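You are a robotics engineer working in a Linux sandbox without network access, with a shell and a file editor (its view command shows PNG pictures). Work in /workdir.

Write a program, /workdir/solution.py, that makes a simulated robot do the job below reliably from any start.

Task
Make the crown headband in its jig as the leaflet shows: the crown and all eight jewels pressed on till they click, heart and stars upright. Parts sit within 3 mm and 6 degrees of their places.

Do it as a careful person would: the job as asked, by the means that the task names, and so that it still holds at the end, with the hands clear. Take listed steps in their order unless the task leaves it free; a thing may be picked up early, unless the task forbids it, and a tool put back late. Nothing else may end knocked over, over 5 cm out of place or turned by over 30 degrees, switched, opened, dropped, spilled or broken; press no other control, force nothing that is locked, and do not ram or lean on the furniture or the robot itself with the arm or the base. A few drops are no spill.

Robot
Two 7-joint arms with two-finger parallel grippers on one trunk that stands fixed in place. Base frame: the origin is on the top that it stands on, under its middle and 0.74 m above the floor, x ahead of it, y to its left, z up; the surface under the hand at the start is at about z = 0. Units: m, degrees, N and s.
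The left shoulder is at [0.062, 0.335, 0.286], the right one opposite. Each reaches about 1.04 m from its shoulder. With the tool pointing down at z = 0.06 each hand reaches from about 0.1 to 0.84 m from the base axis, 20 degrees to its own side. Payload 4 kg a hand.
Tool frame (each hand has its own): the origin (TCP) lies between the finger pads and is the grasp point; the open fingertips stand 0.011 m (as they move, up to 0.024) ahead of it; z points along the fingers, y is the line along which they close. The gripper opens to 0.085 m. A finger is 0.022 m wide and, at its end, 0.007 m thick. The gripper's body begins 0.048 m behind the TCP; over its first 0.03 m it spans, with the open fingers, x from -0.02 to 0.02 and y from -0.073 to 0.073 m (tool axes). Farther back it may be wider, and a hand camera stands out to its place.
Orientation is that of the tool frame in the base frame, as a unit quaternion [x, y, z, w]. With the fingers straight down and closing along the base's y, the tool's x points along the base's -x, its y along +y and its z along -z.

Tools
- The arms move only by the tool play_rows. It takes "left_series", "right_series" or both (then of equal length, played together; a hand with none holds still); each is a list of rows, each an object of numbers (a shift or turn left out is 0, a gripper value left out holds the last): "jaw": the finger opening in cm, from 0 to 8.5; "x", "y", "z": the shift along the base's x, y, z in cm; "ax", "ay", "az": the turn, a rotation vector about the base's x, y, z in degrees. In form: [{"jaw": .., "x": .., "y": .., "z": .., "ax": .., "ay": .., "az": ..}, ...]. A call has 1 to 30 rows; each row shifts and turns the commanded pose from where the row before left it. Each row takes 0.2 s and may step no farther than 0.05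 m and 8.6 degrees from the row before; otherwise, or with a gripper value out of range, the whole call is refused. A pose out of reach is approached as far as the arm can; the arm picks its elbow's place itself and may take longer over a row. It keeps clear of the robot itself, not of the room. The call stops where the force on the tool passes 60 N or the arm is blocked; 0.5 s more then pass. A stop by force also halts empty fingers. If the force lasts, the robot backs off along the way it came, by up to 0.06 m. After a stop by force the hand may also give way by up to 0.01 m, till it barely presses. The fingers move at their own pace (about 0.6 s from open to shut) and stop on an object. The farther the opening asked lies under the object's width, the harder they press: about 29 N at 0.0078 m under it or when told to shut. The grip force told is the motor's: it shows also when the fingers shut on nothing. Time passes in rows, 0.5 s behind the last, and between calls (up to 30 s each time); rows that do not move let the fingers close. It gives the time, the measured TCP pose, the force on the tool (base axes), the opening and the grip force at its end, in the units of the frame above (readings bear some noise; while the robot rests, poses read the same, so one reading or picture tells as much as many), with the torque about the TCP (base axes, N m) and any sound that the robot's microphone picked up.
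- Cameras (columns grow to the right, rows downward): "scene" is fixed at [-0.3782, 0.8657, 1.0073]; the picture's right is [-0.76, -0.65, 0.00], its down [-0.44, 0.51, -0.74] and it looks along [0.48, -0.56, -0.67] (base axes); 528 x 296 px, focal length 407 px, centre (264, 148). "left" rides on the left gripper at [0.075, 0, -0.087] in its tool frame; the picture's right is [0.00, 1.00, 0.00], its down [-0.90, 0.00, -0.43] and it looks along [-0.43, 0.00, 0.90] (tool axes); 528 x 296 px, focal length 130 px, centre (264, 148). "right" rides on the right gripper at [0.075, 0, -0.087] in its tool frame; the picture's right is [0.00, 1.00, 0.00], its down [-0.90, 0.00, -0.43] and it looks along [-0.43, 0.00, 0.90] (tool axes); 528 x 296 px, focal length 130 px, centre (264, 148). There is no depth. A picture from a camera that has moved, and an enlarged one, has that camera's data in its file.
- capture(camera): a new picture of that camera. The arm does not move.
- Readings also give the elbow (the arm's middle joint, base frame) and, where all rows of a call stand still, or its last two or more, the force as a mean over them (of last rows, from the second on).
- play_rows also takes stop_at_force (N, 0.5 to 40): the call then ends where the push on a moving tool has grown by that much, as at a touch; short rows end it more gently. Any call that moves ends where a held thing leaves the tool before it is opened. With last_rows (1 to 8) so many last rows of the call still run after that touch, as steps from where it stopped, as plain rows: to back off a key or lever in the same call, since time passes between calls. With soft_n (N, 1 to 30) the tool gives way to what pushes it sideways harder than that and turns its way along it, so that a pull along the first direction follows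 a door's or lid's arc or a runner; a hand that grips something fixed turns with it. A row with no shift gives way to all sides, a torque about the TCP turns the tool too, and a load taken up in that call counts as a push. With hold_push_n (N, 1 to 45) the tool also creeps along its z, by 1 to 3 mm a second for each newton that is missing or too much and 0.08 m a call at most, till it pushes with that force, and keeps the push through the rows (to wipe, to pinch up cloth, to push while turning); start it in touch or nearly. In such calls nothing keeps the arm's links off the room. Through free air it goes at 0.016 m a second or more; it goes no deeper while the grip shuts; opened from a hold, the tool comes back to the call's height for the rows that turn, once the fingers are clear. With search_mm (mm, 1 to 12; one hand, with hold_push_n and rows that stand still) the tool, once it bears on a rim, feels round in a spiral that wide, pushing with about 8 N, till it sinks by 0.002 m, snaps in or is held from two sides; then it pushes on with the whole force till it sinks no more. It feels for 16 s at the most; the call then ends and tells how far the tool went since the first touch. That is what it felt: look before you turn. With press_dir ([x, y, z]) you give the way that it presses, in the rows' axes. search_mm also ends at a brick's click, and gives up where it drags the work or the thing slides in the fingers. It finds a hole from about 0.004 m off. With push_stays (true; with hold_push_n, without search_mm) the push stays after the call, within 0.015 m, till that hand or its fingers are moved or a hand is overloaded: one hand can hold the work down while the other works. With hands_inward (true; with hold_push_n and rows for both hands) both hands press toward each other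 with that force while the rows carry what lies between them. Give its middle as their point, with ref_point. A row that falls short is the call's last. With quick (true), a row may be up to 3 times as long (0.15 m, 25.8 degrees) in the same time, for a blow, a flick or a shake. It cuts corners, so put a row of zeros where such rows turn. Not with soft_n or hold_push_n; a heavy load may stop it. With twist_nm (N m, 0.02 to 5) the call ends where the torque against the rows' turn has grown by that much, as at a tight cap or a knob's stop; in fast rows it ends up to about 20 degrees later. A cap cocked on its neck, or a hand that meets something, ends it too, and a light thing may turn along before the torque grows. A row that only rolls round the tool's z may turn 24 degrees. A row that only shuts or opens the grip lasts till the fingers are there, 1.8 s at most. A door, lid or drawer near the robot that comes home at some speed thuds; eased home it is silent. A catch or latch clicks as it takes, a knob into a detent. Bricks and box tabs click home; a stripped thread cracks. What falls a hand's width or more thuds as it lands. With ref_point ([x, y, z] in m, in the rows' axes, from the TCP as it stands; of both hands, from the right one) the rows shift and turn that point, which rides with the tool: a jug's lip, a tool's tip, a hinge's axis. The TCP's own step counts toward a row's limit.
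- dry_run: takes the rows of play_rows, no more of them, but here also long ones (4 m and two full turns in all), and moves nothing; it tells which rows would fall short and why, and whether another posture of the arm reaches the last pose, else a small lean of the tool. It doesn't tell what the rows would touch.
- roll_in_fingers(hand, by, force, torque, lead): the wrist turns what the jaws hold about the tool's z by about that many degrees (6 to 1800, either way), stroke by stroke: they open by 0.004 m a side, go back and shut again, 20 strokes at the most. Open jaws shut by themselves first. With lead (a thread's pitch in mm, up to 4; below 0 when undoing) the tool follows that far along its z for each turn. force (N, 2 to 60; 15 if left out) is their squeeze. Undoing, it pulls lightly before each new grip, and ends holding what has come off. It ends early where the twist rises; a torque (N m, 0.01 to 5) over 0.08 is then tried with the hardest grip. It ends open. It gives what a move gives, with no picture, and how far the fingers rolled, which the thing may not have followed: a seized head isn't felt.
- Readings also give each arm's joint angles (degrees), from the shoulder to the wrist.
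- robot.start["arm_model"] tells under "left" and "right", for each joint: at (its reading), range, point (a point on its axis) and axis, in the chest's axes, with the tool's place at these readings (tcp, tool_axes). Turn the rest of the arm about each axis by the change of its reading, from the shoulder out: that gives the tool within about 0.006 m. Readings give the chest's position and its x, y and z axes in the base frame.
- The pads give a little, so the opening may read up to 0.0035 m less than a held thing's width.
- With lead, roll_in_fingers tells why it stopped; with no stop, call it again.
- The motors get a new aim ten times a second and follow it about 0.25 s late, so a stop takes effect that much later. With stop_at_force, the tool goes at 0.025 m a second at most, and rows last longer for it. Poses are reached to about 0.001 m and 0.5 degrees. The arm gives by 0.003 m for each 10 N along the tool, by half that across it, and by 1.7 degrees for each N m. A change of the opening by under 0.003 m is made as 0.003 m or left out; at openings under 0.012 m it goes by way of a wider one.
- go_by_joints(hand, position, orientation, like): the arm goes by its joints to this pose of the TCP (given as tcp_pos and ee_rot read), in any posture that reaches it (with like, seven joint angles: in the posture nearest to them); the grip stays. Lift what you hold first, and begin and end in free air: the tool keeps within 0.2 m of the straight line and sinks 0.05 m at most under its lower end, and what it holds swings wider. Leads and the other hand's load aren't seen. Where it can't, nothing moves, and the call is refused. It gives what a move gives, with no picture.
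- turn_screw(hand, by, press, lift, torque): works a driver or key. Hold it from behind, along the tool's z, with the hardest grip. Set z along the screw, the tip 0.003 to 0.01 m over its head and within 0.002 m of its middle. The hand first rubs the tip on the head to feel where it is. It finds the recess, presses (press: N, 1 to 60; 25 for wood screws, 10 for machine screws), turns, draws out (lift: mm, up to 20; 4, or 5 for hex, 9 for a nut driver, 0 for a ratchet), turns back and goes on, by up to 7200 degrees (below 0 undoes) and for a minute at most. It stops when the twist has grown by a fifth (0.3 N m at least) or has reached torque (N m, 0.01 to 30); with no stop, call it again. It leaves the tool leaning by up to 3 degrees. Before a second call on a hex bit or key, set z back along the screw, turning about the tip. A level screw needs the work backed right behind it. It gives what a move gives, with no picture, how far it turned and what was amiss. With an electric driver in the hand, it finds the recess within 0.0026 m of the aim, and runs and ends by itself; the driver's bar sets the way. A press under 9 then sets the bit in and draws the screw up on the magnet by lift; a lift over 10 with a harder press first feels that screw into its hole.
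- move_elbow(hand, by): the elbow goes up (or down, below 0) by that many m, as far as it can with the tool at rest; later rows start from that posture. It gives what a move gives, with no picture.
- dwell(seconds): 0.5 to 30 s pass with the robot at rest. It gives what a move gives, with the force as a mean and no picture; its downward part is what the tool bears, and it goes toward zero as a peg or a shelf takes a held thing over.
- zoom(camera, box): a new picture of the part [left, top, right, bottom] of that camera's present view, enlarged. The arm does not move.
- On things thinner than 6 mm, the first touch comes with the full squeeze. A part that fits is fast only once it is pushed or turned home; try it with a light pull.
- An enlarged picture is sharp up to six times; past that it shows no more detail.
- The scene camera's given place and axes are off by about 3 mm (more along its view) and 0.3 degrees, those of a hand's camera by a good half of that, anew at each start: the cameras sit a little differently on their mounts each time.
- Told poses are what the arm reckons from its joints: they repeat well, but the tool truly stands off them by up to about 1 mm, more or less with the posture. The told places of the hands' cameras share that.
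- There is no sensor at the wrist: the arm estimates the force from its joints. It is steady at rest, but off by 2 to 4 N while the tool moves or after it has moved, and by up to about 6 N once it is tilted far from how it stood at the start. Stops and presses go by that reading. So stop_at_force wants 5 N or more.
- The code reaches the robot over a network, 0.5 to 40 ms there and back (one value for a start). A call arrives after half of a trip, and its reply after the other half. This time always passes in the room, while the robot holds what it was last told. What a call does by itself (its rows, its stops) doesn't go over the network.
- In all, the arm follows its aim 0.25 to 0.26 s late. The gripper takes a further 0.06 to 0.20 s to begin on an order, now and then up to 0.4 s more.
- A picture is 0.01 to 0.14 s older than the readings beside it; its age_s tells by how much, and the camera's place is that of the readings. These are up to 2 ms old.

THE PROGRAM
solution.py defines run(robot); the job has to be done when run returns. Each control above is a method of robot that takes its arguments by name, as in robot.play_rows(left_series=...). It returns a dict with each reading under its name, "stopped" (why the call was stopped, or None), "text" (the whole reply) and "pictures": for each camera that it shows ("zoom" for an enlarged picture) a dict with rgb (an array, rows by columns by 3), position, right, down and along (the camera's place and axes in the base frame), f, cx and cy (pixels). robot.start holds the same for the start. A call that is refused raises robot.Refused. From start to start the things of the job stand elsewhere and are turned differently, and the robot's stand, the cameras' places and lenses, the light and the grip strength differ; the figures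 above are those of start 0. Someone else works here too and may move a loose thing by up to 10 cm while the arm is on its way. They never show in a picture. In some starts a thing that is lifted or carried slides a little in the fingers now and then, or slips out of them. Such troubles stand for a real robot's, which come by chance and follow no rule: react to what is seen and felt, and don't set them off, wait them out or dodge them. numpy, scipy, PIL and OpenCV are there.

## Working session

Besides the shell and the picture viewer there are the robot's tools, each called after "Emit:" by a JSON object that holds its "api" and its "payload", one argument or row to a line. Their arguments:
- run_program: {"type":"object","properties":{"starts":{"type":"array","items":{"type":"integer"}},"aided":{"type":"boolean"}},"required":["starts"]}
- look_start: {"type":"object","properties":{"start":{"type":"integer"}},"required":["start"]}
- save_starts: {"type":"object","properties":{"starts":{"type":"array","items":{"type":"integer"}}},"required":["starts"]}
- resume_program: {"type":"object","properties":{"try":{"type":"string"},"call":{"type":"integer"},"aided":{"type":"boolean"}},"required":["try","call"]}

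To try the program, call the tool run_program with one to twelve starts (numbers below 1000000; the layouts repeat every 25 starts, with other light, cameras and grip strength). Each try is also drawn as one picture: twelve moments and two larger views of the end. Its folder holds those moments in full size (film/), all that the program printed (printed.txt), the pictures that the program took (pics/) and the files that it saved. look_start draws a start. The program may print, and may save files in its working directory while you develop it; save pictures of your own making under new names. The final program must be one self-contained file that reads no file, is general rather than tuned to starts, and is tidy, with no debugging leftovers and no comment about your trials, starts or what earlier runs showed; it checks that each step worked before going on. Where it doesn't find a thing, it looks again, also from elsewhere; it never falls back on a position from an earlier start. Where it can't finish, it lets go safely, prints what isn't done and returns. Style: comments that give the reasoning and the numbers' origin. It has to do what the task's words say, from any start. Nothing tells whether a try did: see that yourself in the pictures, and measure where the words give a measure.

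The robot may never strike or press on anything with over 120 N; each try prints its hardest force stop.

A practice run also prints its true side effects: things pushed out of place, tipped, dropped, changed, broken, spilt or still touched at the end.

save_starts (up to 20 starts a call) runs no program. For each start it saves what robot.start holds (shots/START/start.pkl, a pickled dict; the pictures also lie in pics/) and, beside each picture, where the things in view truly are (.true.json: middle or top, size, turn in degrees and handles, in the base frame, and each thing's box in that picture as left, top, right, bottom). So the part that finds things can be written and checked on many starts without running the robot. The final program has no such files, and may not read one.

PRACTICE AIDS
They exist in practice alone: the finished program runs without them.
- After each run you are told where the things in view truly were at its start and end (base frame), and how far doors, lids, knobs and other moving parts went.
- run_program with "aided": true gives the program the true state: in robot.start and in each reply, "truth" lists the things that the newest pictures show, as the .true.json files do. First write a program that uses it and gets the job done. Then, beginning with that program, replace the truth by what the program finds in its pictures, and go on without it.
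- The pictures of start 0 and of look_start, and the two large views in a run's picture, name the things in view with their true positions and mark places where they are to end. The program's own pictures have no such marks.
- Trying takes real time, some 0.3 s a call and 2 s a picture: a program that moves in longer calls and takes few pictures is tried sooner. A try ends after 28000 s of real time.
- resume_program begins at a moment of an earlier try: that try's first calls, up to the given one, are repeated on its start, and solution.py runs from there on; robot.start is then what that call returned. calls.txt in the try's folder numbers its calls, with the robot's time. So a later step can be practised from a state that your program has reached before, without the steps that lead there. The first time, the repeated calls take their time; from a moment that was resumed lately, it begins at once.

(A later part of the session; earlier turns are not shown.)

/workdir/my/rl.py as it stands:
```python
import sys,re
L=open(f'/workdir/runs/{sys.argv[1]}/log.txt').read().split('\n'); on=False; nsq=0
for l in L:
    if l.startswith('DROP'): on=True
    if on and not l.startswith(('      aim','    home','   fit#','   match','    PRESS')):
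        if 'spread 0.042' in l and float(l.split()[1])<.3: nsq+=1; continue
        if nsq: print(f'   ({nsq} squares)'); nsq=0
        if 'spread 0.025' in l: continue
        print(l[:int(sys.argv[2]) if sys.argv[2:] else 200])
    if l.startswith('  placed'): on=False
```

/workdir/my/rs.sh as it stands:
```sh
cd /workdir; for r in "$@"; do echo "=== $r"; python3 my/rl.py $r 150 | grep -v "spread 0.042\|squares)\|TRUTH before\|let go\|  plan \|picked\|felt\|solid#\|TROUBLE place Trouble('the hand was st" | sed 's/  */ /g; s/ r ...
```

```bash
cd /workdir && for r in 7 13 18; do bash my/rs.sh 035_start$r | cut -c1-170 | grep -v "PRESS False\|match\|halved\|touch True" | uniq | head -$((r==7?30:62)); done
```

```text
=== 035_start7
DROP at [ 295. -275.1 89.5] yaw -42.8 tilt 3.1 [((0.297, -0.288, 0.033), 0)]
== red heart t=119.1 [ 298.8 -288.4 36. ] TILT 0
 tipping left w 21.4 take [ 297.8 -288.2 60.8] yaw 81.0 tilt 0.0 down [ 237.2 -326.5 42.9] yaw 75.0 tilt 0.0
 tipped part [ 298.5 -288.4 32. ] yaw -99.0 tilt 0.0 held 22.1 t=166.4
 TRUTH after [((0.238, -0.326, 0.024), 0)]
== red heart t=171.5 [ 238.7 -326.3 24. ] TILT 0
 way#40 room 26 None
 placed t=222.7
DROP at [ 271.7 -262.3 89.9] yaw -9.9 tilt 6.0 [((0.281, -0.33, 0.024), 0), ((0.381, -0.57, 0.01), 0)]
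== blue star t=279.0 [ 280.8 -331.6 24. ] TILT 0
 way#87 room 24 [-19. 5.]
 dragged t=305.1
 TRUTH after drag [((0.263, -0.327, 0.024), 0), ((0.381, -0.57, 0.01), 0)]
== blue star t=307.6 [ 263.6 -327.7 24. ] TILT 0
 placed t=358.1
DROP at [ 291.9 -232.6 89.3] yaw 45.2 tilt 0.1 [((0.286, -0.253, 0.033), 180), ((0.354, -0.528, 0.01), 0)]
== pink t=512.0 [ 287.8 -253.9 24. ] TILT 180
 TROUBLE tip_up Trouble('neither arm can take the fallen pink') t=512.0
 TRUTH after [((0.286, -0.253, 0.033), 180), ((0.354, -0.528, 0.01), 0)]
== pink t=527.6 [ 287.8 -253.8 24. ] TILT 180
 TROUBLE tip_up Trouble('neither arm can take the fallen pink') t=527.6
 TRUTH after [((0.286, -0.253, 0.033), 180), ((0.354, -0.528, 0.01), 0)]
== pink t=543.5 [ 287.7 -253.6 24. ] TILT 180
 TROUBLE tip_up Trouble('neither arm can take the fallen pink') t=543.5
 TRUTH after [((0.286, -0.253, 0.033), 180), ((0.354, -0.528, 0.01), 0)]
== pink t=559.1 [ 287.6 -253.6 24. ] TILT 180
 TROUBLE tip_up Trouble('neither arm can take the fallen pink') t=559.1
 TRUTH after [((0.286, -0.253, 0.033), 180), ((0.354, -0.528, 0.01), 0)]
== pink t=574.4 [ 287.9 -253.8 24. ] TILT 180
=== 035_start13
DROP at [ 266.6 -233.9 89.7] yaw 6.7 tilt 6.0 [((0.266, -0.261, 0.035), 154)]
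== red heart t=121.1 [ 265.6 -260.9 24. ] TILT 180
 tipping left w 21.1 take [ 264.4 -255.4 47.4] yaw 90.0 tilt 30.0 down [ 382.9 -455.3 10.6] yaw -60.0 tilt 58.0
 TROUBLE tip_up Trouble('the fallen red heart was not made out') t=143.3
 TRUTH after [((0.266, -0.261, 0.035), 154)]
== red heart t=286.0 [ 260. -267.3 12.3] TILT 180
 tipping left w 21.6 take [ 265.6 -265.9 35.7] yaw 33.0 tilt 30.0 down [ 397.7 -453.1 10.6] yaw -105.0 tilt 58.0
 TROUBLE tip_up Trouble('the fallen red heart was not made out') t=329.7
 TRUTH after [((0.266, -0.261, 0.035), 154)]
== red heart t=352.4 [ 260.6 -260.7 12.3] TILT 180
 tipping left w 21.1 take [ 259.5 -248.7 34.2] yaw -90.0 tilt 45.0 down [ 212.6 -276.7 35.3] yaw 60.0 tilt 30.0
 TROUBLE tip_up Trouble('the fingers did not close on the fallen red heart') t=375.0
 TRUTH after [((0.266, -0.269, 0.036), 144)]
== red heart t=400.7 [ 264.2 -268.7 36. ] TILT 180
 tipping left w 21.1 take [ 254.4 -254.1 55.2] yaw -60.0 tilt 58.0 down [ 219.3 -283.5 36.2] yaw 30.0 tilt 30.0
 TROUBLE tip_up Trouble('the fingers did not close on the fallen red heart') t=425.8
 TRUTH after [((0.267, -0.276, 0.035), 166)]
== red heart t=439.2 [ 265.1 -273.3 36. ] TILT 180
 tipping left w 21.1 take [ 259.8 -271.6 59.4] yaw 150.0 tilt 30.0 down [ 203.8 -270.5 29.4] yaw -90.0 tilt 45.0
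 tipped part [ 265.1 -273.3 35.5] yaw -30.0 tilt 0.0 held 21.8 t=487.8
 TRUTH after [((0.21, -0.305, 0.024), 180)]
== red heart t=495.8 [ 208.1 -305. 24. ] TILT 180
 way#158 room 26 [12. 22.]
 dragged t=528.8
 TRUTH after drag [((0.215, -0.293, 0.024), 180)]
== red heart t=530.9 [ 213.4 -293.4 24. ] TILT 180
 tipping right w 21.6 take [ 224.7 -297.1 43.2] yaw -9.0 tilt 30.0 down [ 403.2 -463.7 20.6] yaw -135.0 tilt 45.0
 tipped part [ 215.2 -294.1 25.7] yaw 171.0 tilt 0.0 held 21.8 t=587.5
 TRUTH after [((0.376, -0.485, 0.01), 180)]
== red heart t=592.9 [ 377.5 -484.2 12.3] TILT 180
 way#179 room 26 None
 tipping left w 21.1 take [ 370.2 -479.2 30. ] yaw -42.0 tilt 45.0 down [ 217.4 -292.9 31.1] yaw -0.0 tilt 30.0
 tipped part [ 376.1 -483.5 11.2] yaw 138.0 tilt 0.0 held 21.8 t=654.8
 TRUTH after [((0.204, -0.299, 0.026), 90)]
== red heart t=660.0 [ 206.6 -294.6 12.3] TILT 90
 way#192 room 26 [18. 18.]
 dragged t=686.2
 TRUTH after drag [((0.224, -0.292, 0.024), 0)]
== red heart t=688.4 [ 223.4 -290.7 24. ] TILT 0
 placed t=733.8
DROP at [ 250.3 -235.7 90.4] yaw -12.7 tilt 9.0 [((0.243, -0.229, 0.033), 0), ((0.41, -0.542, 0.01), 0)]
== blue star t=780.2 [ 244.1 -230.3 36. ] TILT 0
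 tipping left w 20.4 take [ 243.8 -231.3 60.9] yaw -18.0 tilt 0.0 down [ 202.1 -292.6 42.9] yaw -30.0 tilt 0.0
 tipped part [ 242.6 -229.8 31.5] yaw 162.0 tilt 0.0 held 20.7 t=818.4
 TRUTH after [((0.203, -0.291, 0.024), 0), ((0.41, -0.542, 0.01), 0)]
== blue star t=822.9 [ 203.3 -292.3 24. ] TILT 0
 way#245 room 24 None
 placed t=863.1
DROP at [ 293.2 -210.2 87.2] yaw 6.7 tilt 0.5 [((0.303, -0.223, 0.026), 180)]
== purple t=955.3 [ 304.1 -222.2 24. ] TILT 0
 way#299 room 21 None
 TROUBLE pick Trouble('the purple is no longer where it was seen') t=964.1
== purple t=968.3 [ 303.7 -222.4 24. ] TILT 0
 way#310 room 21 None
 TROUBLE pick Trouble('the purple is no longer where it was seen') t=985.6
== purple t=998.0 [ 304.6 -224.1 24. ] TILT 0
 way#331 room 21 None
 TROUBLE pick Trouble('the purple is no longer where it was seen') t=1007.0
== purple t=1018.9 [ 304.4 -224.2 24. ] TILT 0
 way#352 room 21 None
 TROUBLE pick Trouble('the purple is no longer where it was seen') t=1036.2
=== 035_start18
DROP at [ 298. -276.7 85.3] yaw -46.2 tilt 3.4 [((0.303, -0.283, 0.033), 0)]
== red heart t=126.2 [ 303.6 -282.8 36. ] TILT 0
 tipping left w 21.4 take [ 302.6 -283.3 60.8] yaw -63.0 tilt 0.0 down [ 237.1 -328. 42.5] yaw -75.0 tilt 0.0
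 tipped part [ 303.8 -282.2 32. ] yaw 117.0 tilt 0.0 held 22.1 t=168.7
 TRUTH after [((0.237, -0.328, 0.024), 0)]
== red heart t=171.2 [ 238. -328.5 24. ] TILT 0
 way#40 room 26 None
 placed t=217.4
DROP at [ 279.6 -257.8 88.2] yaw -9.7 tilt 6.0 [((0.277, -0.26, 0.033), 0), ((0.392, -0.53, 0.01), 0)]
== blue star t=272.2 [ 276.5 -261.2 36. ] TILT 0
 tipping left w 21.0 take [ 276.2 -261.9 60.9] yaw -18.0 tilt 0.0 down [ 237.7 -328.4 42.5] yaw -30.0 tilt 0.0
 tipped part [ 276. -261. 31.8] yaw 162.0 tilt 0.0 held 21.8 t=308.4
 TRUTH after [((0.239, -0.327, 0.024), 0), ((0.392, -0.53, 0.01), 0)]
== blue star t=310.7 [ 237.5 -328.4 24. ] TILT 0
 way#85 room 24 None
 placed t=349.2
DROP at [ 339.4 -250.5 87.8] yaw -27.4 tilt 0.5 [((0.337, -0.257, 0.026), 180)]
== purple t=435.9 [ 335.5 -256.6 24. ] TILT 0
 way#139 room 21 None
 TROUBLE pick Trouble('the purple is no longer where it was seen') t=445.9
== purple t=612.3 [ 336.2 -256.3 24. ] TILT 0
 way#240 room 21 None
 TROUBLE pick Trouble('the purple is no longer where it was seen') t=624.6
== purple t=637.0 [ 337.1 -257.5 24. ] TILT 0
 way#261 room 21 None
 TROUBLE pick Trouble('the purple is no longer where it was seen') t=646.5
== purple t=659.1 [ 337.1 -257.5 24. ] TILT 0
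 way#282 room 21 None
 TROUBLE pick Trouble('the purple is no longer where it was seen') t=678.5
== purple t=826.5 [ 337.1 -257.7 36. ] TILT 0
 way#359 room 21 None
 TROUBLE pick Trouble('the purple is no longer where it was seen') t=838.9
== purple t=961.3 [ 304.8 -393.6 12.3] TILT 141
 way#436 room 21 None
 tipping left w 15.4 take [ 304.8 -391.6 30.9] yaw 90.0 tilt 15.0 down [ 413.5 -420.7 15. ] yaw -15.0 tilt 45.0
 TROUBLE tip_up Trouble('the fallen purple was not made out') t=974.4
 TRUTH after []
== purple t=980.5 [ 336. -258. 24.] TILT 180
 way#449 room 21 None
 tipping left w 14.6 take [ 330.8 -246.2 39.1] yaw -66.0 tilt 58.0 down [ 241.9 -313.6 31.1] yaw 75.0 tilt 30.0
 tipped part [ 335.4 -255. 34.6] yaw 114.0 tilt 0.0 held 15.4 t=1037.6
 TRUTH after [((0.235, -0.33, 0.025), 90)]
== purple t=1041.4 [ 235.3 -328.2 24. ] TILT 90
 way#462 room 21 None
 tipping left w 15.4 take [ 233.5 -332.9 41.7] yaw -110.0 tilt 0.0 down [ 245.8 -323.3 33.7] yaw -150.0 tilt 45.0
 tipped part [ 235.7 -328.2 25.5] yaw 70.0 tilt 0.0 held 15.7 t=1090.2
 TRUTH after [((0.242, -0.324, 0.024), 0)]
== purple t=1096.3 [ 241.8 -324.7 24. ] TILT 0
 way#475 room 21 [ 10. -17.]
 dragged t=1122.5
 TRUTH after drag [((0.251, -0.338, 0.024), 0)]
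== purple t=1125.4 [ 250.3 -337.9 24. ] TILT 0
 TROUBLE pick Trouble('the purple has moved') t=1137.6
== purple t=1153.7 [ 277.3 -322.8 24. ] TILT 0
 way#509 room 21 [-13. 7.]
 dragged t=1181.2
 TRUTH after drag [((0.264, -0.315, 0.024), 0)]
== purple t=1183.5 [ 263.6 -315.5 24. ] TILT 0
 placed t=1219.5
DROP at [ 347.6 -278.8 84.9] yaw 44.6 tilt 0.1 [((0.295, -0.225, 0.033), 0), ((0.374, -0.264, 0.018), 180)]
== pink t=1314.5 [ 374. -263.2 24. ] TILT 180
```

```bash
cd /workdir; ls; cat build.sh; wc -l src/*.py; cat src/p1_head.py src/p2_parts.py
```

```text
__pycache__
build.sh
my
pics
runs
shots
solution.py
src
src_v24
src_v32
start0
#!/bin/bash
cd /workdir
if [ "$1" = final ]; then cat src/p[1-9]*.py > solution.py; else cat src/p[1-9]*.py my/dbg.py "$@" > solution.py; fi
python3 -m py_compile solution.py && wc -l solution.py
   92 src/p1_head.py
  182 src/p2_parts.py
  462 src/p3_vision.py
  203 src/p4_arm.py
  755 src/p5_job.py
 1694 total
"""Make the crown headband in its jig: the crown first, then the heart, the stars and the round jewels.

The hand cameras are calibrated on their own finger pads. Each part is found by its colour and
then measured by fitting its known outline to the edges in enlarged pictures: where it lies, how
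it sits in the fingers, and where it has to go. A part counts as done when it has clicked and is
seen in its place. A jewel that slips out and falls over is searched for by its edges and tipped
upright on the tray. Lengths are in metres and angles in degrees unless noted.
"""
import re
from contextlib import suppress
from itertools import chain, product

import cv2
import numpy as np
from scipy import ndimage
from scipy.optimize import least_squares
from scipy.spatial.transform import Rotation

MM = 0.001


# ---------------------------------------------------------------------------------------------
# Poses, as 4 x 4 matrices
# ---------------------------------------------------------------------------------------------

def pose(position=(0, 0, 0), rotation=np.eye(3)):
    T = np.eye(4)
    T[:3, :3], T[:3, 3] = rotation, position
    return T


def shift(x=0.0, y=0.0, z=0.0):
    return pose((x, y, z))


def turn(axis, degrees):
    return pose(rotation=Rotation.from_euler(axis, degrees, degrees=True).as_matrix())


def nudge(step):
    """The pose for three shifts and a rotation vector in radians."""
    return pose(step[:3], Rotation.from_rotvec(step[3:]).as_matrix())


def inv(T):
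    return np.linalg.inv(T)


def apply(T, points):
    return np.asarray(points, float) @ T[:3, :3].T + T[:3, 3]


def unit(v):
    return v / np.linalg.norm(v, axis=-1, keepdims=True)


def wrap(angle, period=360.0):
    return (angle + period / 2) % period - period / 2


def yaw_of(T):
    return np.degrees(np.arctan2(T[1, 0], T[0, 0]))


def tilt_of(T):
    return np.degrees(np.arccos(np.clip(T[2, 2], -1, 1)))


def turn_between(A, B):
    """Rotation vector in degrees and base axes that takes A's orientation to B's."""
    return Rotation.from_matrix(B[:3, :3] @ A[:3, :3].T).as_rotvec(degrees=True)


def flat(x, y, z, yaw):
    return shift(x, y, z) @ turn('z', yaw)


def raised(T, by):
    return shift(z=by) @ T


def distance(A, B):
    return np.linalg.norm(A[:3, 3] - B[:3, 3])


def angle(A, B):
    return np.linalg.norm(turn_between(A, B))


# The fingers straight down, closing along y, with the camera on the -x side.
DOWN = turn('y', 180)

# ---------------------------------------------------------------------------------------------
# The parts' shapes, measured in rectified close-ups. In each part's frame y points to its top
# as the leaflet draws it, z out of its face, and the outline lies in z = 0.
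# ---------------------------------------------------------------------------------------------

class Outline:
    """Points along edges, each with the edge's direction and the direction out of the shape."""

    def __init__(self, points, along, outward):
        self.points, self.along, self.outward = (np.array(a, float) for a in (points, along, outward))

    @classmethod
    def of_polygon(cls, corners, spacing, margin):
        """Corners in mm, anticlockwise; a margin is left at each corner, where edges blur together."""
        points, along = [], []
        for a, b in zip(corners, np.roll(corners, -1, axis=0)):
            length = np.linalg.norm(b - a)
            count = max(1, round((length - 2 * margin) / spacing))
            for s in margin + (np.arange(count) + 0.5) / count * (length - 2 * margin):
                points.append([*(a + (b - a) * s / length), 0])
                along.append([*((b - a) / length), 0])
        return cls(np.array(points) * MM, along, np.cross(along, [0, 0, 1]))

    def where(self, keep):
        return Outline(self.points[keep], self.along[keep], self.outward[keep])

    def hollow(self):
        return Outline(self.points, self.along, -self.outward)

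    def __add__(self, other):
        return Outline(np.r_[self.points, other.points], np.r_[self.along, other.along],
                       np.r_[self.outward, other.outward])


def mirrored(right_half):
    """The polygon that is symmetric about x = 0, from its right half listed bottom to top."""
    return np.array(right_half + [(-x, y) for x, y in right_half[::-1] if x], float)


def ring(radii, count, centre=(0, 0)):
    """A regular polygon with a corner at the top; with two radii, a star."""
    a = np.radians(90 + 360 * np.arange(count) / count)
    return np.resize(radii, count)[:, None] * np.c_[np.cos(a), np.sin(a)] + centre


# The crown: a plate with five spikes, each ending in a disc. Its frame lies in the top face.
DISCS = [(-60.0, 5.8), (-32.0, 23.8), (0.0, 37.0), (32.0, 23.8), (60.0, 5.8)]
DISC_RADIUS = 8.85
CROWN_ARC_Y = -28.5
CROWN_BODY = mirrored([(10.0, CROWN_ARC_Y), (26.6, -33.2), (41.1, -42.3), DISCS[4], (40.2, -3.8),
                       DISCS[3], (15.0, 9.5), DISCS[2]])
CROWN_POLYGONS = [CROWN_BODY] + [ring(DISC_RADIUS, 24, c) for c in DISCS]
CROWN_THICK, PEGS = 7.0 * MM, 7.0 * MM
BETWEEN_PEGS = (0, -18.0 * MM, 0)


def crown_outline():
    body = Outline.of_polygon(CROWN_BODY, 1.6, 1.5)
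    from_discs = np.linalg.norm(body.points[:, None, :2] / MM - DISCS, axis=2).min(axis=1)
    outline = body.where(from_discs > DISC_RADIUS + 1.5)
    for corners in CROWN_POLYGONS[1:]:
        disc = Outline.of_polygon(corners, 3, 0)
        depth = [cv2.pointPolygonTest(CROWN_BODY.astype(np.float32), tuple(p[:2] / MM), True) for p in disc.points]
        outline += disc.where(np.array(depth) < -1.5)
    return outline


CROWN_OUTLINE = crown_outline()

# The band's tab. Its frame lies in the top face, midway between the two holes.
TAB_Z = 20.0 * MM
HOLE_X = 15.0
TAB_CORNERS = mirrored([(24.0, -8.0), (24.0, 7.0)])
HOLES = [ring(3.05, 16, (x, 0)) for x in (-HOLE_X, HOLE_X)]
BAND = mirrored([(0, -11.5), (16, -14), (31, -22), (45, -37), (54, -57), (56, -78), (52, -100), (41, -123),
                 (44, -125), (55, -102), (60, -78), (57.5, -56), (48, -35), (33, -19), (17, -10.5), (0, -8)])


def tab_outline():
    rim = Outline.of_polygon(TAB_CORNERS, 1.0, 1.5)
    outline = rim.where(rim.outward[:, 1] > -0.5)  # the lower side runs into the band
    for corners in HOLES:
        outline += Outline.of_polygon(corners, 2, 0).hollow()
    return outline


TAB_OUTLINE = tab_outline()
BAND_HUE = 338
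BLOCK = shift(0, -70 * MM, -2 * MM)  # the middle of the flat block that the band is bent round
# Where the crown's frame lies when its pegs are home in the holes.
CROWN_SEAT = shift(y=-BETWEEN_PEGS[1], z=7.5 * MM)

# A jewel is a faceted stone on an upright silver setting. Its frame lies over the socket,
# level with the stone's rim; the polygons are that rim.
SETTING = 8.3 * MM
STONE = 3.7 * MM
STUD = 3.7 * MM  # how far a stud of the crown goes into the socket
TRAY_Z = 4.0 * MM
PAD_WIDTH, PAD_THICK = 22.0 * MM, 8.0 * MM


class Grip:
    """The pads laid against a shape: they close along its y turned by angle, across mm to the side."""

    def __init__(self, polygons, angle, across=0.0, cost=0.0):
        edge = np.concatenate([Outline.of_polygon(p, 0.2, 0).points for p in polygons])
        x, y, _ = apply(turn('z', -angle), edge).T
        y = y[np.abs(x - across * MM) < PAD_WIDTH / 2]
        self.angle, self.width, self.cost = angle, np.ptp(y), cost
        self.frame = turn('z', angle) @ shift(across * MM, y.min() + self.width / 2)


class Solid:
    """A jewel in space, about the middle of its setting, to know it by when it lies any way up.

    postures: each (tilt, turn about its own axis) in which it can rest, besides upright and upside down.
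    """

    def __init__(self, corners, symmetry, postures):
        def layer(scale, z):
            return np.c_[corners * scale * MM, np.full(len(corners), z)]

        half, down = SETTING / 2, np.array([0, 0, -1.0])
        self.setting = np.array([layer(1, -half), layer(1, half)])
        self.stone = np.array([layer(0.95, half), layer(0.5, half + STONE)])
        rim, socket = Outline.of_polygon(corners, 1, 0.3), Outline.of_polygon(ring(2, 12), 1, 0)
        sides = Outline.of_polygon(corners, np.inf, 0).outward
        # Points on its edges: place, direction, and the normals of the two faces that meet there.
        edges = [(rim.points - half * down, rim.along, rim.outward, unit(rim.outward - down)),
                 (rim.points + half * down, rim.along, rim.outward, down),
                 (socket.points + half * down, socket.along, down, down)]
        edges += [(layer(1, z * half), down, sides, np.roll(sides, 1, axis=0)) for z in np.linspace(-0.75, 0.75, 5)]
        self.points, self.along, *self.faces = np.concatenate([np.broadcast_arrays(*e) for e in edges], axis=1)
        self.rests = [turn('z', a) @ turn('x', tilt) for tilt in (0, 180) for a in range(0, symmetry, 6)]
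        self.rests += [turn('z', a) @ turn('x', tilt) @ turn('z', b) for tilt, b in postures for a in range(0, 360, 10)]

    def height(self, T):
        """How far the middle is over the ground when the jewel is turned like T."""
        return -(np.r_[self.setting, self.stone] @ T[2, :3]).min()


class Kind:
    """A kind of part. Its sides go down by thick; rest_z is its frame's usual height at the start."""

    def __init__(self, name, hue, polygons, outline, symmetry, thick, rest_z, grips, solid=None):
        self.name, self.hue, self.polygons, self.outline, self.solid = name, hue, polygons, outline, solid
        self.symmetry, self.thick, self.rest_z = symmetry, thick, rest_z
        self.grips = [Grip(polygons, *grip) for grip in grips]
        self.radius = np.linalg.norm(outline.points, axis=1).max()


def jewel(name, hue, corners, symmetry, grips, postures):
    return Kind(name, hue, [corners], Outline.of_polygon(corners, 0.6, 0.7), symmetry, SETTING, TRAY_Z + SETTING, grips,
                Solid(corners, symmetry, postures))


# Each spike of the crown stands square on a piece of its arc, which gives five grips. The outer
# ones cost more: the crown tends to pivot in them when it is pressed.
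CROWN = Kind('crown', None, CROWN_POLYGONS, CROWN_OUTLINE, 360, CROWN_THICK, 18 * MM,
             [(0, 0, 0), (-15.8, 25, 3), (15.8, -25, 3), (-32.1, 48, 8), (32.1, -48, 8)])
# The jewels are held point against two points, or by a flat: either way they can't turn.
# They can rest on each side that lies under their middle, and a round one on a facet too.
HEART = jewel('red heart', 358, mirrored([(0, -11.8), (6.0, -6.8), (10.6, -1.05), (11.75, 3.75), (9.3, 8.6),
                                          (4.85, 9.4), (0, 5.6)]), 360, [(0,), (51.3, 0, 6), (-51.3, 0, 6)],
              [(90, side) for side in (51.3, -51.3, 116.8, -116.8, 180)])
STAR = jewel('blue star', 212, ring((11.3, 6.3), 10), 72, [(0,)], [(90, 0)])
PURPLE, PINK, GREEN = (jewel(name + ' round jewel', hue, ring(7.7, 10), 36, [(18,)], [(90, 18), (141, 18)])
                       for name, hue in (('purple', 268), ('pink', 340), ('green', 110)))
JEWELS = [HEART, STAR, PURPLE, PINK, GREEN]

# The leaflet's steps 3, 4 and 5 in their order: which jewel goes on which stud of the crown (mm).
STEPS = [(HEART, (0.0, -8.0)), (STAR, (-30.0, -17.1)), (STAR, (30.0, -17.1)), (PURPLE, DISCS[2]),
         (PINK, DISCS[1]), (PINK, DISCS[3]), (GREEN, DISCS[0]), (GREEN, DISCS[4])]

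# The leaflet stands like an easel. Its frame lies in the middle of its front bottom edge, with y
# pointing back. It is known by where its face is coloured and where blank (mm across, mm up).
LEAFLET_HALF_WIDTH, LEAFLET_HEIGHT, LEAFLET_DEPTH, LEAFLET_SLOPE = 0.21, 0.265, 0.195, 60.0
LEAFLET_COLOURED = [(-148, 228), (-48, 214), (15, 178), (45, 175), (80, 170), (52, 203), (158, 215), (88, 258),
                    (190, 258), (-150, 75), (-40, 98), (-8, 92), (128, 87), (-140, 131)]
LEAFLET_BLANK = [(-152, 185), (-57, 168), (147, 168), (-160, 32), (-35, 42), (128, 42), (-90, 110), (35, 50),
                 (75, 70), (185, 70), (-70, 255), (30, 245), (135, 288), (60, 20), (-90, 20), (190, 20)]
```

```bash
cd /workdir; cat src/p3_vision.py
```

```text
# ---------------------------------------------------------------------------------------------
# Pictures
# ---------------------------------------------------------------------------------------------

WIDTH, HEIGHT = 528, 296
# The hand camera's nominal frame (right, down, along) in the tool frame.
CAMERA = pose((0.075, 0, -0.087), unit(np.array([[0, 1, 0], [-0.903, 0, -0.43], [-0.43, 0, 0.903]])).T)


def told_frame(picture):
    u, _, v = np.linalg.svd(np.c_[picture['right'], picture['down'], picture['along']])
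    return pose(picture['position'], u @ v)


def white_balance(rgb):
    """Gains that make the table and walls grey; they fill most of a wide picture."""
    pixels = rgb.reshape(-1, 3).astype(np.float32)
    top = pixels.max(axis=1)
    plain = (top > 60) & (top < 245) & (top - pixels.min(axis=1) < 0.25 * top)
    if plain.sum() < 500:
        return np.ones(3, np.float32)
    return 1 / np.median(pixels[plain] / pixels[plain].mean(axis=1, keepdims=True), axis=0)


def ramp(x, zero, one):
    return np.clip((x - zero) / (one - zero), 0, 1)


class View:
    """A picture and the frame of its camera. For a hand camera, also the tool's pose and opening."""

    def __init__(self, picture, frame, gains, tool=None, opening=None):
        self.frame, self.tool, self.opening = frame, tool, opening
        self.f, self.centre = picture['f'], np.array([picture['cx'], picture['cy']])
        self.rgb = picture['rgb'].astype(np.float32) * gains
        # A camera with a low gain burns out well under 255, but always 1.2 times or more over the table's grey.
        self.white = np.clip(1.2 * np.percentile(self.rgb[..., :2].min(axis=2), 80), 195, 240)
        self.clipped = ramp(picture['rgb'].max(axis=2).astype(np.float32), 238, 250)
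        self.hue, saturation, self.value = cv2.split(cv2.cvtColor(cv2.GaussianBlur(self.rgb, (0, 0), 0.7),
                                                                  cv2.COLOR_RGB2HSV))
        # Near black, grain alone would give a strong colour.
        self.saturation = saturation * self.value / (self.value + 8)

    @property
    def eye(self):
        return self.frame[:3, 3]

    def project(self, points):
        p = (np.asarray(points) - self.eye) @ self.frame[:3, :3]
        return self.centre + self.f * p[..., :2] / np.maximum(p[..., 2:], 1e-3)

    def inside(self, uv, border=2):
        return ((uv > border) & (uv < np.array(self.rgb.shape[1::-1]) - border)).all(axis=-1)

    def sample(self, image, uv, border=cv2.BORDER_CONSTANT):
        uv = (uv - 0.5).astype(np.float32)  # a pixel's middle lies at +0.5
        return cv2.remap(image, uv[..., 0], uv[..., 1], cv2.INTER_LINEAR, borderMode=border)

    def colour(self, hue):
        """0 to 1: how far each pixel has this clear hue. The greys and the wood have none.

        Overexposure pales a colour and moves its hue on, away from the nearest of red, green and
        blue; purple is allowed 12 degrees, or it would meet pink. A glint within a colour counts too.
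        """
        drift = min(wrap(hue, 120), 12) * self.clipped / 2
        off = np.abs(wrap(self.hue - hue - drift)) - np.abs(drift)
        share = ramp(off, 24, 12) * ramp(self.saturation * (1 + 0.4 * self.clipped), 0.18, 0.38)
        return np.maximum(share, ndimage.binary_fill_holes(share > 0.3) & (share <= 0.3))

    def wood(self):
        return ramp(np.abs(self.hue - 32), 22, 12) * ramp(self.saturation, 0.18, 0.3)

    def glare(self, rgb):
        return ramp(rgb[..., :2].min(axis=-1), self.white - 20, self.white)

    def gold(self):
        """Gold has the wood's hue but twice its saturation; where it mirrors a lamp it burns out."""
        deep = ramp(np.abs(self.hue - 42), 26, 16) * ramp(self.saturation, 0.52, 0.66)
        burnt = self.glare(self.rgb) * (0.6 + 0.4 * ramp(self.saturation, 0.1, 0.25))
        return np.maximum(deep, burnt).astype(np.float32)


# ---------------------------------------------------------------------------------------------
# Finding things roughly
# ---------------------------------------------------------------------------------------------

def plan_grid(plane, half, step):
    """Points on a square in a frame's xy plane; columns run along its x and rows along its y."""
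    ticks = np.arange(-round(half / step), round(half / step) + 1) * step
    x, y = np.meshgrid(ticks, ticks)
    return apply(plane, np.dstack([x, y, 0 * x]))


def stencil(polygons, yaw, step, rim):
    """A kernel that gives the mean inside the shape less the mean in a rim around it."""
    reach = int((max(np.linalg.norm(p, axis=1).max() for p in polygons) * MM + rim) / step) + 2
    fine = np.zeros((3 * (2 * reach + 1),) * 2, np.uint8)
    for p in polygons:
        corners = (p @ turn('z', yaw)[:2, :2].T * MM / step + reach) * 3 + 1
        cv2.fillPoly(fine, [np.round(corners * 16).astype(np.int32)], 1, shift=4)
    around = (fine == 0) & (cv2.distanceTransform(1 - fine, cv2.DIST_L2, 3) < 3 * rim / step)
    kernel = fine / fine.sum() - around / around.sum()
    return cv2.resize(kernel.astype(np.float32), None, fx=1 / 3, fy=1 / 3, interpolation=cv2.INTER_AREA) * 9


def match_shape(plan, plane, step, polygons, yaws, rim, count=1, apart=0.015):
    """The best places of a shape in a map sampled on plan_grid: a list of (score, pose)."""
    scores = np.array([cv2.filter2D(plan, -1, stencil(polygons, yaw, step, rim), borderType=cv2.BORDER_CONSTANT)
                       for yaw in yaws])
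    best, middle, found = scores.max(axis=0), len(plan) // 2, []
    for _ in range(count):
        row, col = np.unravel_index(best.argmax(), best.shape)
        yaw = yaws[scores[:, row, col].argmax()]
        found.append((float(best[row, col]), plane @ flat((col - middle) * step, (row - middle) * step, 0, yaw)))
        cv2.circle(best, (int(col), int(row)), int(apart / step), -1, -1)
    return found


def on_leaflet(spots):
    return apply(turn('x', LEAFLET_SLOPE), np.c_[np.array(spots) * MM, np.zeros(len(spots))])


def find_tab(views):
    """The tab's pose, roughly, or None. The leaflet draws the band too, but only the real one lies on wood."""
    plane, step = shift(0.3, 0, TAB_Z), 3 * MM
    grid, plan = plan_grid(plane, 0.55, step), 0
    for view in views:
        uv = view.project(grid)
        wood = cv2.GaussianBlur(view.sample(view.wood(), uv), (0, 0), 0.015 / step)
        plan = plan + view.sample(view.colour(BAND_HUE), uv) * ramp(wood, 0.15, 0.45) / len(views)
    (score, tab), (rival, _) = match_shape(plan, plane, step, [BAND, TAB_CORNERS], np.arange(0, 360, 6), 6 * MM, 2, 0.1)
    return tab if score > max(0.12, 1.6 * rival) else None


def find_leaflet(views, tab):
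    """The leaflet's pose, or None: where its coloured spots fall on colour and its blank ones on white.

    It stands behind the jig and faces it.
    """
    spots = on_leaflet(LEAFLET_COLOURED + LEAFLET_BLANK)
    count, ground = len(LEAFLET_COLOURED), tab @ shift(z=-TAB_Z)
    maps = [(ndimage.gaussian_filter(ramp(v.saturation, 0.12, 0.35), 2),
             ndimage.gaussian_filter(ramp(v.saturation, 0.3, 0.12) * ramp(v.value, 60, 130), 2)) for v in views]

    def search(xs, ys, yaws):
        places = np.array([(x, y, 0) for x in xs for y in ys])
        results = []
        for yaw in yaws:
            points = apply(ground, places[:, None] + apply(turn('z', yaw), spots))
            normal = (ground @ turn('z', yaw) @ turn('x', LEAFLET_SLOPE))[:3, 2]
            score = 0
            for view, (coloured, blank) in zip(views, maps):
                uv = view.project(points)
                facing = ramp(unit(view.eye - points.mean(axis=1)) @ normal, 0.15, 0.4)
                score = score + facing * (view.sample(coloured, uv[:, :count]).mean(axis=1)
                                          * view.sample(blank, uv[:, count:]).mean(axis=1))
            results.append((score.max(), *places[score.argmax(), :2], yaw))
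        return max(results)

    _, x, y, yaw = search(np.arange(-0.25, 0.25, 0.007), np.arange(0.05, 0.3, 0.007), np.arange(-36, 37, 3))
    around = np.linspace(-0.008, 0.008, 9)
    score, x, y, yaw = search(x + around, y + around, yaw + np.arange(-3, 4))
    return ground @ flat(x, y, 0, yaw) if score > 0.25 else None


def leaflet_face(leaflet):
    """Many points, because a part of the leaflet may lie behind a camera."""
    top = LEAFLET_HEIGHT / np.tan(np.radians(LEAFLET_SLOPE))
    return apply(leaflet, [(x * LEAFLET_HALF_WIDTH, s * top, s * LEAFLET_HEIGHT)
                           for x in np.linspace(-1, 1, 15) for s in np.linspace(0, 1, 12)])


def hull_of(kind, T):
    """Points a little outside a part at T."""
    return np.concatenate([apply(T, kind.outline.points[::3] + 3 * MM * kind.outline.outward[::3] + (0, 0, z))
                           for z in (-kind.thick, STONE)])


def without(view, solids):
    """A picture mask that leaves out these convex solids, each given by points."""
    mask = np.ones(view.value.shape, np.float32)
    for points in solids:
        points = points[(points - view.eye) @ view.frame[:3, 2] > 0.02]
        if len(points) > 2:
            cv2.fillConvexPoly(mask, cv2.convexHull(view.project(points).clip(-5000, 5000).astype(np.int32)), 0)
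    return mask


def search_views(views, ignored, feature, plane, half, step, polygons, yaws, rim, count=1):
    """match_shape in each of the views, without the ignored solids; the best (score, pose) come first."""
    grid, found = plan_grid(plane, half, step), []
    for view in views:
        plan = view.sample(feature(view).astype(np.float32) * without(view, ignored), view.project(grid))
        found += match_shape(plan, plane, step, polygons, yaws, rim, count)
    return sorted(found, key=lambda f: -f[0])


# ---------------------------------------------------------------------------------------------
# Measuring things by their edges
# ---------------------------------------------------------------------------------------------

def find_edges(view, T, outline, reach, strength):
    """Look across each edge point of the outline at pose T, up to reach pixels to either side.

    strength turns colour profiles (inside to outside) into edge strengths. Returns the edge's
    place in the picture, the outward direction there, and whether an edge was found.
    """
    points = apply(T, outline.points)
    uv = view.project(points)
    along = unit(view.project(points + 1e-4 * outline.along @ T[:3, :3].T) - uv)
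    across = np.c_[along[:, 1], -along[:, 0]]
    outward = view.project(points + 1e-4 * outline.outward @ T[:3, :3].T) - uv
    across *= np.sign((outward * across).sum(axis=1))[:, None]
    step, pad = 0.25, 10
    offsets = np.arange(-round(reach / step) - pad, round(reach / step) + pad + 1) * step
    line = uv[:, None] + offsets[:, None] * across[:, None]
    profile = sum(view.sample(view.rgb, line + side * along[:, None], cv2.BORDER_REPLICATE) for side in (-1, 0, 1)) / 3
    s = strength(profile)
    peak = s[:, pad:-pad].argmax(axis=1) + pad
    before, top, after = (s[np.arange(len(s)), peak + k] for k in (-1, 0, 1))
    offset = offsets[peak] + step * 0.5 * (before - after) / np.minimum(before - 2 * top + after, -1e-6)
    # 1.5 grey levels a pixel is about the most that grain alone gives after this smoothing.
    found = (top >= before) & (top >= after) & (top > 1.5) & view.inside(uv, 3)
    return uv + np.where(found, offset, 0)[:, None] * across, across, found


def slope(profile):
    """Change per pixel along profiles that are sampled four times a pixel."""
    return 4 * ndimage.gaussian_filter1d(profile, 3, axis=1, order=1)


def any_edge(profile):
    return np.linalg.norm(slope(profile), axis=2)


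def gold_edge(view):
    """Where gold ends, burnt out or not. It tells gold from wood, but lies up to two pixels toward the darker side."""
    def strength(profile):
        red, blue = profile[..., 0], profile[..., 2]
        return -200 * slope(np.maximum((red - blue) / (red + blue + 20), 0.5 * view.glare(profile)))
    return strength


def hue_edge(hue):
    """Where a hue ends; blind to the white glints on the rims."""
    axis = cv2.cvtColor(np.float32([[[hue, 1, 1]]]), cv2.COLOR_HSV2RGB)[0, 0]
    axis = unit(axis - axis.mean())
    return lambda profile: -slope(profile @ axis)


def fit_outline(views, T, outline, stages, leeway, usable=None):
    """Move pose T till the outline lies on the edges in all views.

    stages: (reach in m, strength) from coarse to fine. leeway: how far T is expected to be off,
    in mm along and degrees about its own axes. usable(view, T): which points can be seen.
    Returns the pose and the share of the usable points that have an edge within 0.35 mm.
    """
    scale = np.r_[np.array(leeway[:3]) * MM, np.radians(leeway[3:])]
    x = np.zeros(6)
    for reach, strength in stages:
        now, seen, total = T @ nudge(x * scale), [], 0
        for view in views:
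            keep = view.inside(view.project(apply(now, outline.points)), 3)
            if usable:
                keep &= usable(view, now)
            if keep.sum() < 5:
                continue
            part = outline.where(keep)
            per_metre = view.f / max(0.02, (now[:3, 3] - view.eye) @ view.frame[:3, 2])
            uv, across, found = find_edges(view, now, part, max(1.5, reach * per_metre), strength)
            seen.append((view, part.points[found], uv[found], across[found] / per_metre))
            total += keep.sum()
        if sum(len(s[1]) for s in seen) < 12:
            return T, 0.0

        def misses(x):
            at = T @ nudge(x * scale)
            return np.concatenate([((v.project(apply(at, p)) - uv) * across).sum(axis=1) for v, p, uv, across in seen])

        # Neighbouring points err together, so all of them count as about 25 independent ones.
        noise, weight = max(0.12 * MM, reach / 5), 25 / sum(len(s[1]) for s in seen)

        def residuals(x):
            r = misses(x) / noise
            return np.r_[np.sign(r) * np.sqrt(weight * np.log1p(r * r)), x * min(1.0, 0.12 * MM / noise) ** 0.5]

        x = least_squares(residuals, x, method='lm', max_nfev=120).x
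    return T @ nudge(x * scale), float((np.abs(misses(x)) < 0.35 * MM).sum() / total)


def hidden_by_hand(view, points):
    """Which points a finger covers: the line of sight passes its 22 mm width beside the gap."""
    eye, p = apply(inv(view.tool), view.eye), apply(inv(view.tool), points)
    near, far = (eye + np.clip((x - eye[0]) / np.minimum(p[:, :1] - eye[0], -1e-6), 0, 1) * (p - eye)
                 for x in (0.012, -0.012))
    beside = np.maximum(np.abs(near[:, 1]), np.abs(far[:, 1])) > view.opening / 2 - 1 * MM
    return (p[:, 0] < 0.012) & (near[:, 2] < tip_ahead(view.opening) + 1.5 * MM) & beside


def colour_map(kind):
    return View.gold if kind is CROWN else lambda view: view.colour(kind.hue)


def match_part(view, kind, guess, spread, ignored=()):
    """The best (score, pose) of a part within about spread of the guess, at any turn."""
    step, rim = (2 * MM, 8 * MM) if kind is CROWN else (0.7 * MM, 3 * MM)
    return search_views([view], ignored, colour_map(kind), guess @ turn('z', -yaw_of(guess)), kind.radius + spread, step,
                        kind.polygons, np.arange(0, kind.symmetry, 6), rim)[0]


def onto_plane(T, point, normal, view):
    """T moved along the line of sight till it lies in this plane."""
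    sight = T[:3, 3] - view.eye
    return pose(sight * ((point - T[:3, 3]) @ normal) / (sight @ normal)) @ T


def at_height(T, z, view):
    return onto_plane(T, np.array([0, 0, z]), np.array([0, 0, 1]), view)


def hidden_by_jewels(view, T, points, jewels):
    """Which points of the crown at T lie behind one of its jewels, each taken as a round post."""
    eye, hidden = apply(inv(T), view.eye), np.zeros(len(points), bool)
    for kind, place in jewels:
        for height in (0.5 * SETTING, SETTING, SETTING + STONE):
            passing = points + (eye - points) * height / eye[2]
            hidden |= np.linalg.norm(passing[:, :2] - place[:2, 3], axis=1) < kind.radius + 0.7 * MM
    return hidden


def fit_part(views, kind, guess, reach, leeway, jewels=()):
    """fit_outline for a part whose edges lie within reach of the guess."""
    def usable(view, T):
        points = apply(T, kind.outline.points)
        facing = (unit(view.eye - points) * (kind.outline.outward @ T[:3, :3].T)).sum(axis=1)
        # Where the camera sees the crown's side, gold meets gold. A stone's far facets, seen at a
        # grazing angle, mirror what lies behind them. Neither edge can be trusted.
        trusted = facing < 0.07 if kind is CROWN else facing > -0.28
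        return trusted & ~hidden_by_hand(view, points) & ~hidden_by_jewels(view, T, kind.outline.points, jewels)

    reaches = [r * MM for r in (9, 6, 4, 2.5, 1.5, 1.0, 0.7, 0.7) if r * MM <= reach]
    if kind is CROWN:
        stages = [(r, gold_edge(views[-1]) if r > 2 * MM else any_edge) for r in reaches]
    else:
        stages = [(r, hue_edge(kind.hue)) for r in reaches]
    return fit_outline(views, guess, kind.outline, stages, leeway, usable)


def silhouette(layers, size):
    """The mask of a solid between two polygons, which are given in pixels."""
    mask, (a, b) = np.zeros((size, size), np.uint8), np.round(layers * 16).astype(np.int32)
    for face in [a, b] + [np.array([a[i - 1], a[i], b[i], b[i - 1]]) for i in range(len(a))]:
        cv2.fillPoly(mask, [face], 1, shift=4)
    return mask > 0


def match_solid(view, kind, rests, guess, spread, ignored):
    """The best (score, pose) of a jewel within spread of the guess and at its height, turned like one of the rests.

    Upside down it shows no colour, so the score is mostly how well the picture's edges run along
    its own: 0.4 to 0.8 on a jewel, up to 0.4 on the jig's bolts, and under 0.3 elsewhere.
    """
    solid, step, reach = kind.solid, 0.4 * MM, 40
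    sight = guess[:3, 3] - view.eye
    far, right = np.linalg.norm(sight), unit(np.cross(view.frame[:3, 1], sight))
    plane = pose(guess[:3, 3], np.c_[right, np.cross(sight / far, right), sight / far])
    uv = view.project(plan_grid(plane, spread + reach * step, step))
    patch = view.sample(view.rgb, uv, cv2.BORDER_REPLICATE)
    gradient = sum(way * ndimage.gaussian_filter(patch, (0.8, 0.8, 0), order=order)
                   for way, order in ((1, (0, 1, 0)), (1j, (1, 0, 0))))
    # Squaring doubles a direction's angle, so it no longer matters which side of an edge is the lighter.
    edges = (gradient ** 2).mean(axis=2) / ((np.abs(gradient) ** 2).mean(axis=2) + 3 ** 2)
    edges = ndimage.gaussian_filter(edges * view.sample(without(view, ignored), uv), 0.9)
    hues = {other: view.sample(view.colour(other.hue).astype(np.float32), uv) for other in JEWELS}
    coloured = np.max(list(hues.values()), axis=0)
    wood = view.sample(view.wood().astype(np.float32), uv)
    # The stone has the jewel's hue and the setting none. Its sides may mirror the wood, but an upturned base can't.
    maps = np.float32([edges.real, edges.imag, 0.75 * hues[kind] - 0.5 * coloured - 0.15, -0.5 * coloured, -0.4 * wood])
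    found = []
    for rest in rests:
        T = inv(plane) @ pose(guess[:3, 3]) @ rest

        def pixels(points):
            p = apply(T, points)
            return reach + p[..., :2] * far / (far + p[..., 2:]) / step

        shown = np.max(np.dot(solid.faces, -T[2, :3]), axis=0) > 0.1
        at = pixels(solid.points[shown])
        along = (pixels(solid.points[shown] + MM * solid.along[shown]) - at) @ (1, 1j)
        kernel = np.zeros((2 * reach + 1,) * 2, complex)
        np.add.at(kernel, tuple(np.round(at[:, ::-1]).astype(int).T), -along ** 2 / (np.abs(along) + 1e-9) / np.abs(along).sum())
        stone, setting = (silhouette(pixels(layers), len(kernel)) for layers in (solid.stone, solid.setting))
        stone, setting = (stone, setting & ~stone) if T[2, 2] < 0 else (stone & ~setting, setting)
        masks = [stone, setting] + [silhouette(pixels(solid.setting[[0, 0]]), len(kernel))] * int(tilt_of(rest) > 170)
        kernels = [kernel.real, kernel.imag] + [mask / (mask.sum() + 60) for mask in masks]  # a sliver counts less
        scores = sum(cv2.filter2D(m, -1, np.float32(k)) for m, k in zip(maps, kernels))[reach:-reach, reach:-reach]
        row, col = np.subtract(np.unravel_index(scores.argmax(), scores.shape), len(scores) // 2)
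        found.append((float(scores.max()), pose(apply(plane, (col * step, row * step, 0))) @ rest))
    score, T = max(found, key=lambda f: f[0])
    return score, at_height(T, guess[2, 3], view)


def way_out(view, kind, part, room):
    """The shift that gives a jewel more room among the edges round it; None if it has this much, or can't gain."""
    middle = 55
    uv = view.project(plan_grid(shift(*part[:3, 3]), middle * MM, MM))
    patch = view.sample(cv2.GaussianBlur(view.rgb, (0, 0), 1.5), uv, cv2.BORDER_REPLICATE)
    # The limit is a change of 12 % a millimetre, which shadows and the wood's grain stay under.
    edges = cv2.Canny(np.uint8(70 * np.log(1 + patch.clip(0, 300) / 10)), 67, 67, L2gradient=True)
    own = apply(part, np.r_[kind.solid.setting, kind.solid.stone].reshape(-1, 3))
    edges = (edges > 0) & (ndimage.distance_transform_edt(view.sample(without(view, [own]), uv)) > 3)
    free = np.minimum(ndimage.distance_transform_edt(~edges) * MM, room + 6 * MM)
    now, best, most = free[middle, middle], None, 3 * MM
    for way in np.concatenate([ring(length, 24) for length in (10, 15, 20, 25, 30)]):
        path = free[tuple(np.linspace(middle, middle + way[::-1], 15).round().astype(int).T)]
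        if now < room and path.min() > min(now, kind.radius) - 2 * MM and path[-1] - now > most:
            best, most = shift(*way * MM), path[-1] - now + 0.5 * MM
    return best


def crossing(sightings):
    """The point nearest to the lines of sight to these (pose, view)."""
    sights = [unit(T[:3, 3] - view.eye) for T, view in sightings]
    across = [np.eye(3) - np.outer(sight, sight) for sight in sights]
    return np.linalg.solve(sum(across), sum(a @ view.eye for a, (_, view) in zip(across, sightings)))


def pad_outline(half_gap):
    """Edges of the open finger pads as the hand's camera sees them, in the tool frame.

    They come from a joint fit to many cameras' pictures. Each edge's outward direction points
    from its darker to its lighter side: the pad is black, its flank grey, the room lighter.
    """
    edges = [((11, 2.5, 7.0), (11, 5.5, 7.0), (0, 0, 1), 5),  # the flank's tip
             ((11, 6.65, -24), (11, 6.65, 0), (0, -1, 0), 14),  # the flank's outer edge
             ((11, 1.54, -24), (11, 1.54, 5), (0, 1, 0), 14),  # the flank's inner edge
             ((11, 2.5, -26.9), (11, 6.0, -26.9), (0, 0, 1), 5),  # the flank's root
             ((-11, 0.09, -20), (-11, 0.09, 3), (-1, 0, 0), 12),  # the pad's far edge
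             ((-5, 0, 10.4), (5, 0, 10.4), (0, 0, 1), 8)]  # the pad's tip
    points, along, outward = [], [], []
    for side in ([1, 1, 1], [1, -1, 1]):
        for a, b, lighter, count in edges:
            points += list((np.linspace(a, b, count) * MM + [0, half_gap, 0]) * side)
            along += [unit(np.subtract(b, a) * side)] * count
            outward += [np.multiply(lighter, side)] * count
    return Outline(points, along, outward)


def calibrate_mount(picture, opening):
    """The camera's true frame in the tool frame, from a picture of the open fingers, and the fit's quality."""
    view, pads = View(picture, CAMERA, np.ones(3, np.float32)), pad_outline(opening / 2)
    # The mount is off by 1.5 mm or so: try shifts up to four times that for contrast across the edges.
    grey = cv2.GaussianBlur(view.rgb.mean(axis=2), (0, 0), 1)
    ticks = np.arange(-6, 6.1, 0.5) * MM
    shifts = np.array([(x, y, z) for x in ticks for y in ticks for z in ticks])
    light, dark = (view.sample(grey, view.project(shifts[:, None] + pads.points + side * 0.8 * MM * pads.outward))
                   for side in (1, -1))
    start = pose(shifts[(light - dark).clip(-15, 15).sum(axis=1).argmax()])
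    stages = [(reach * MM, lambda profile: slope(profile.mean(axis=2))) for reach in (1.2, 0.8, 0.5, 0.5)]
    T, quality = fit_outline([view], start, pads, stages, (10, 10, 10, 0.6, 0.6, 0.6))
    return inv(T) @ CAMERA, quality
```

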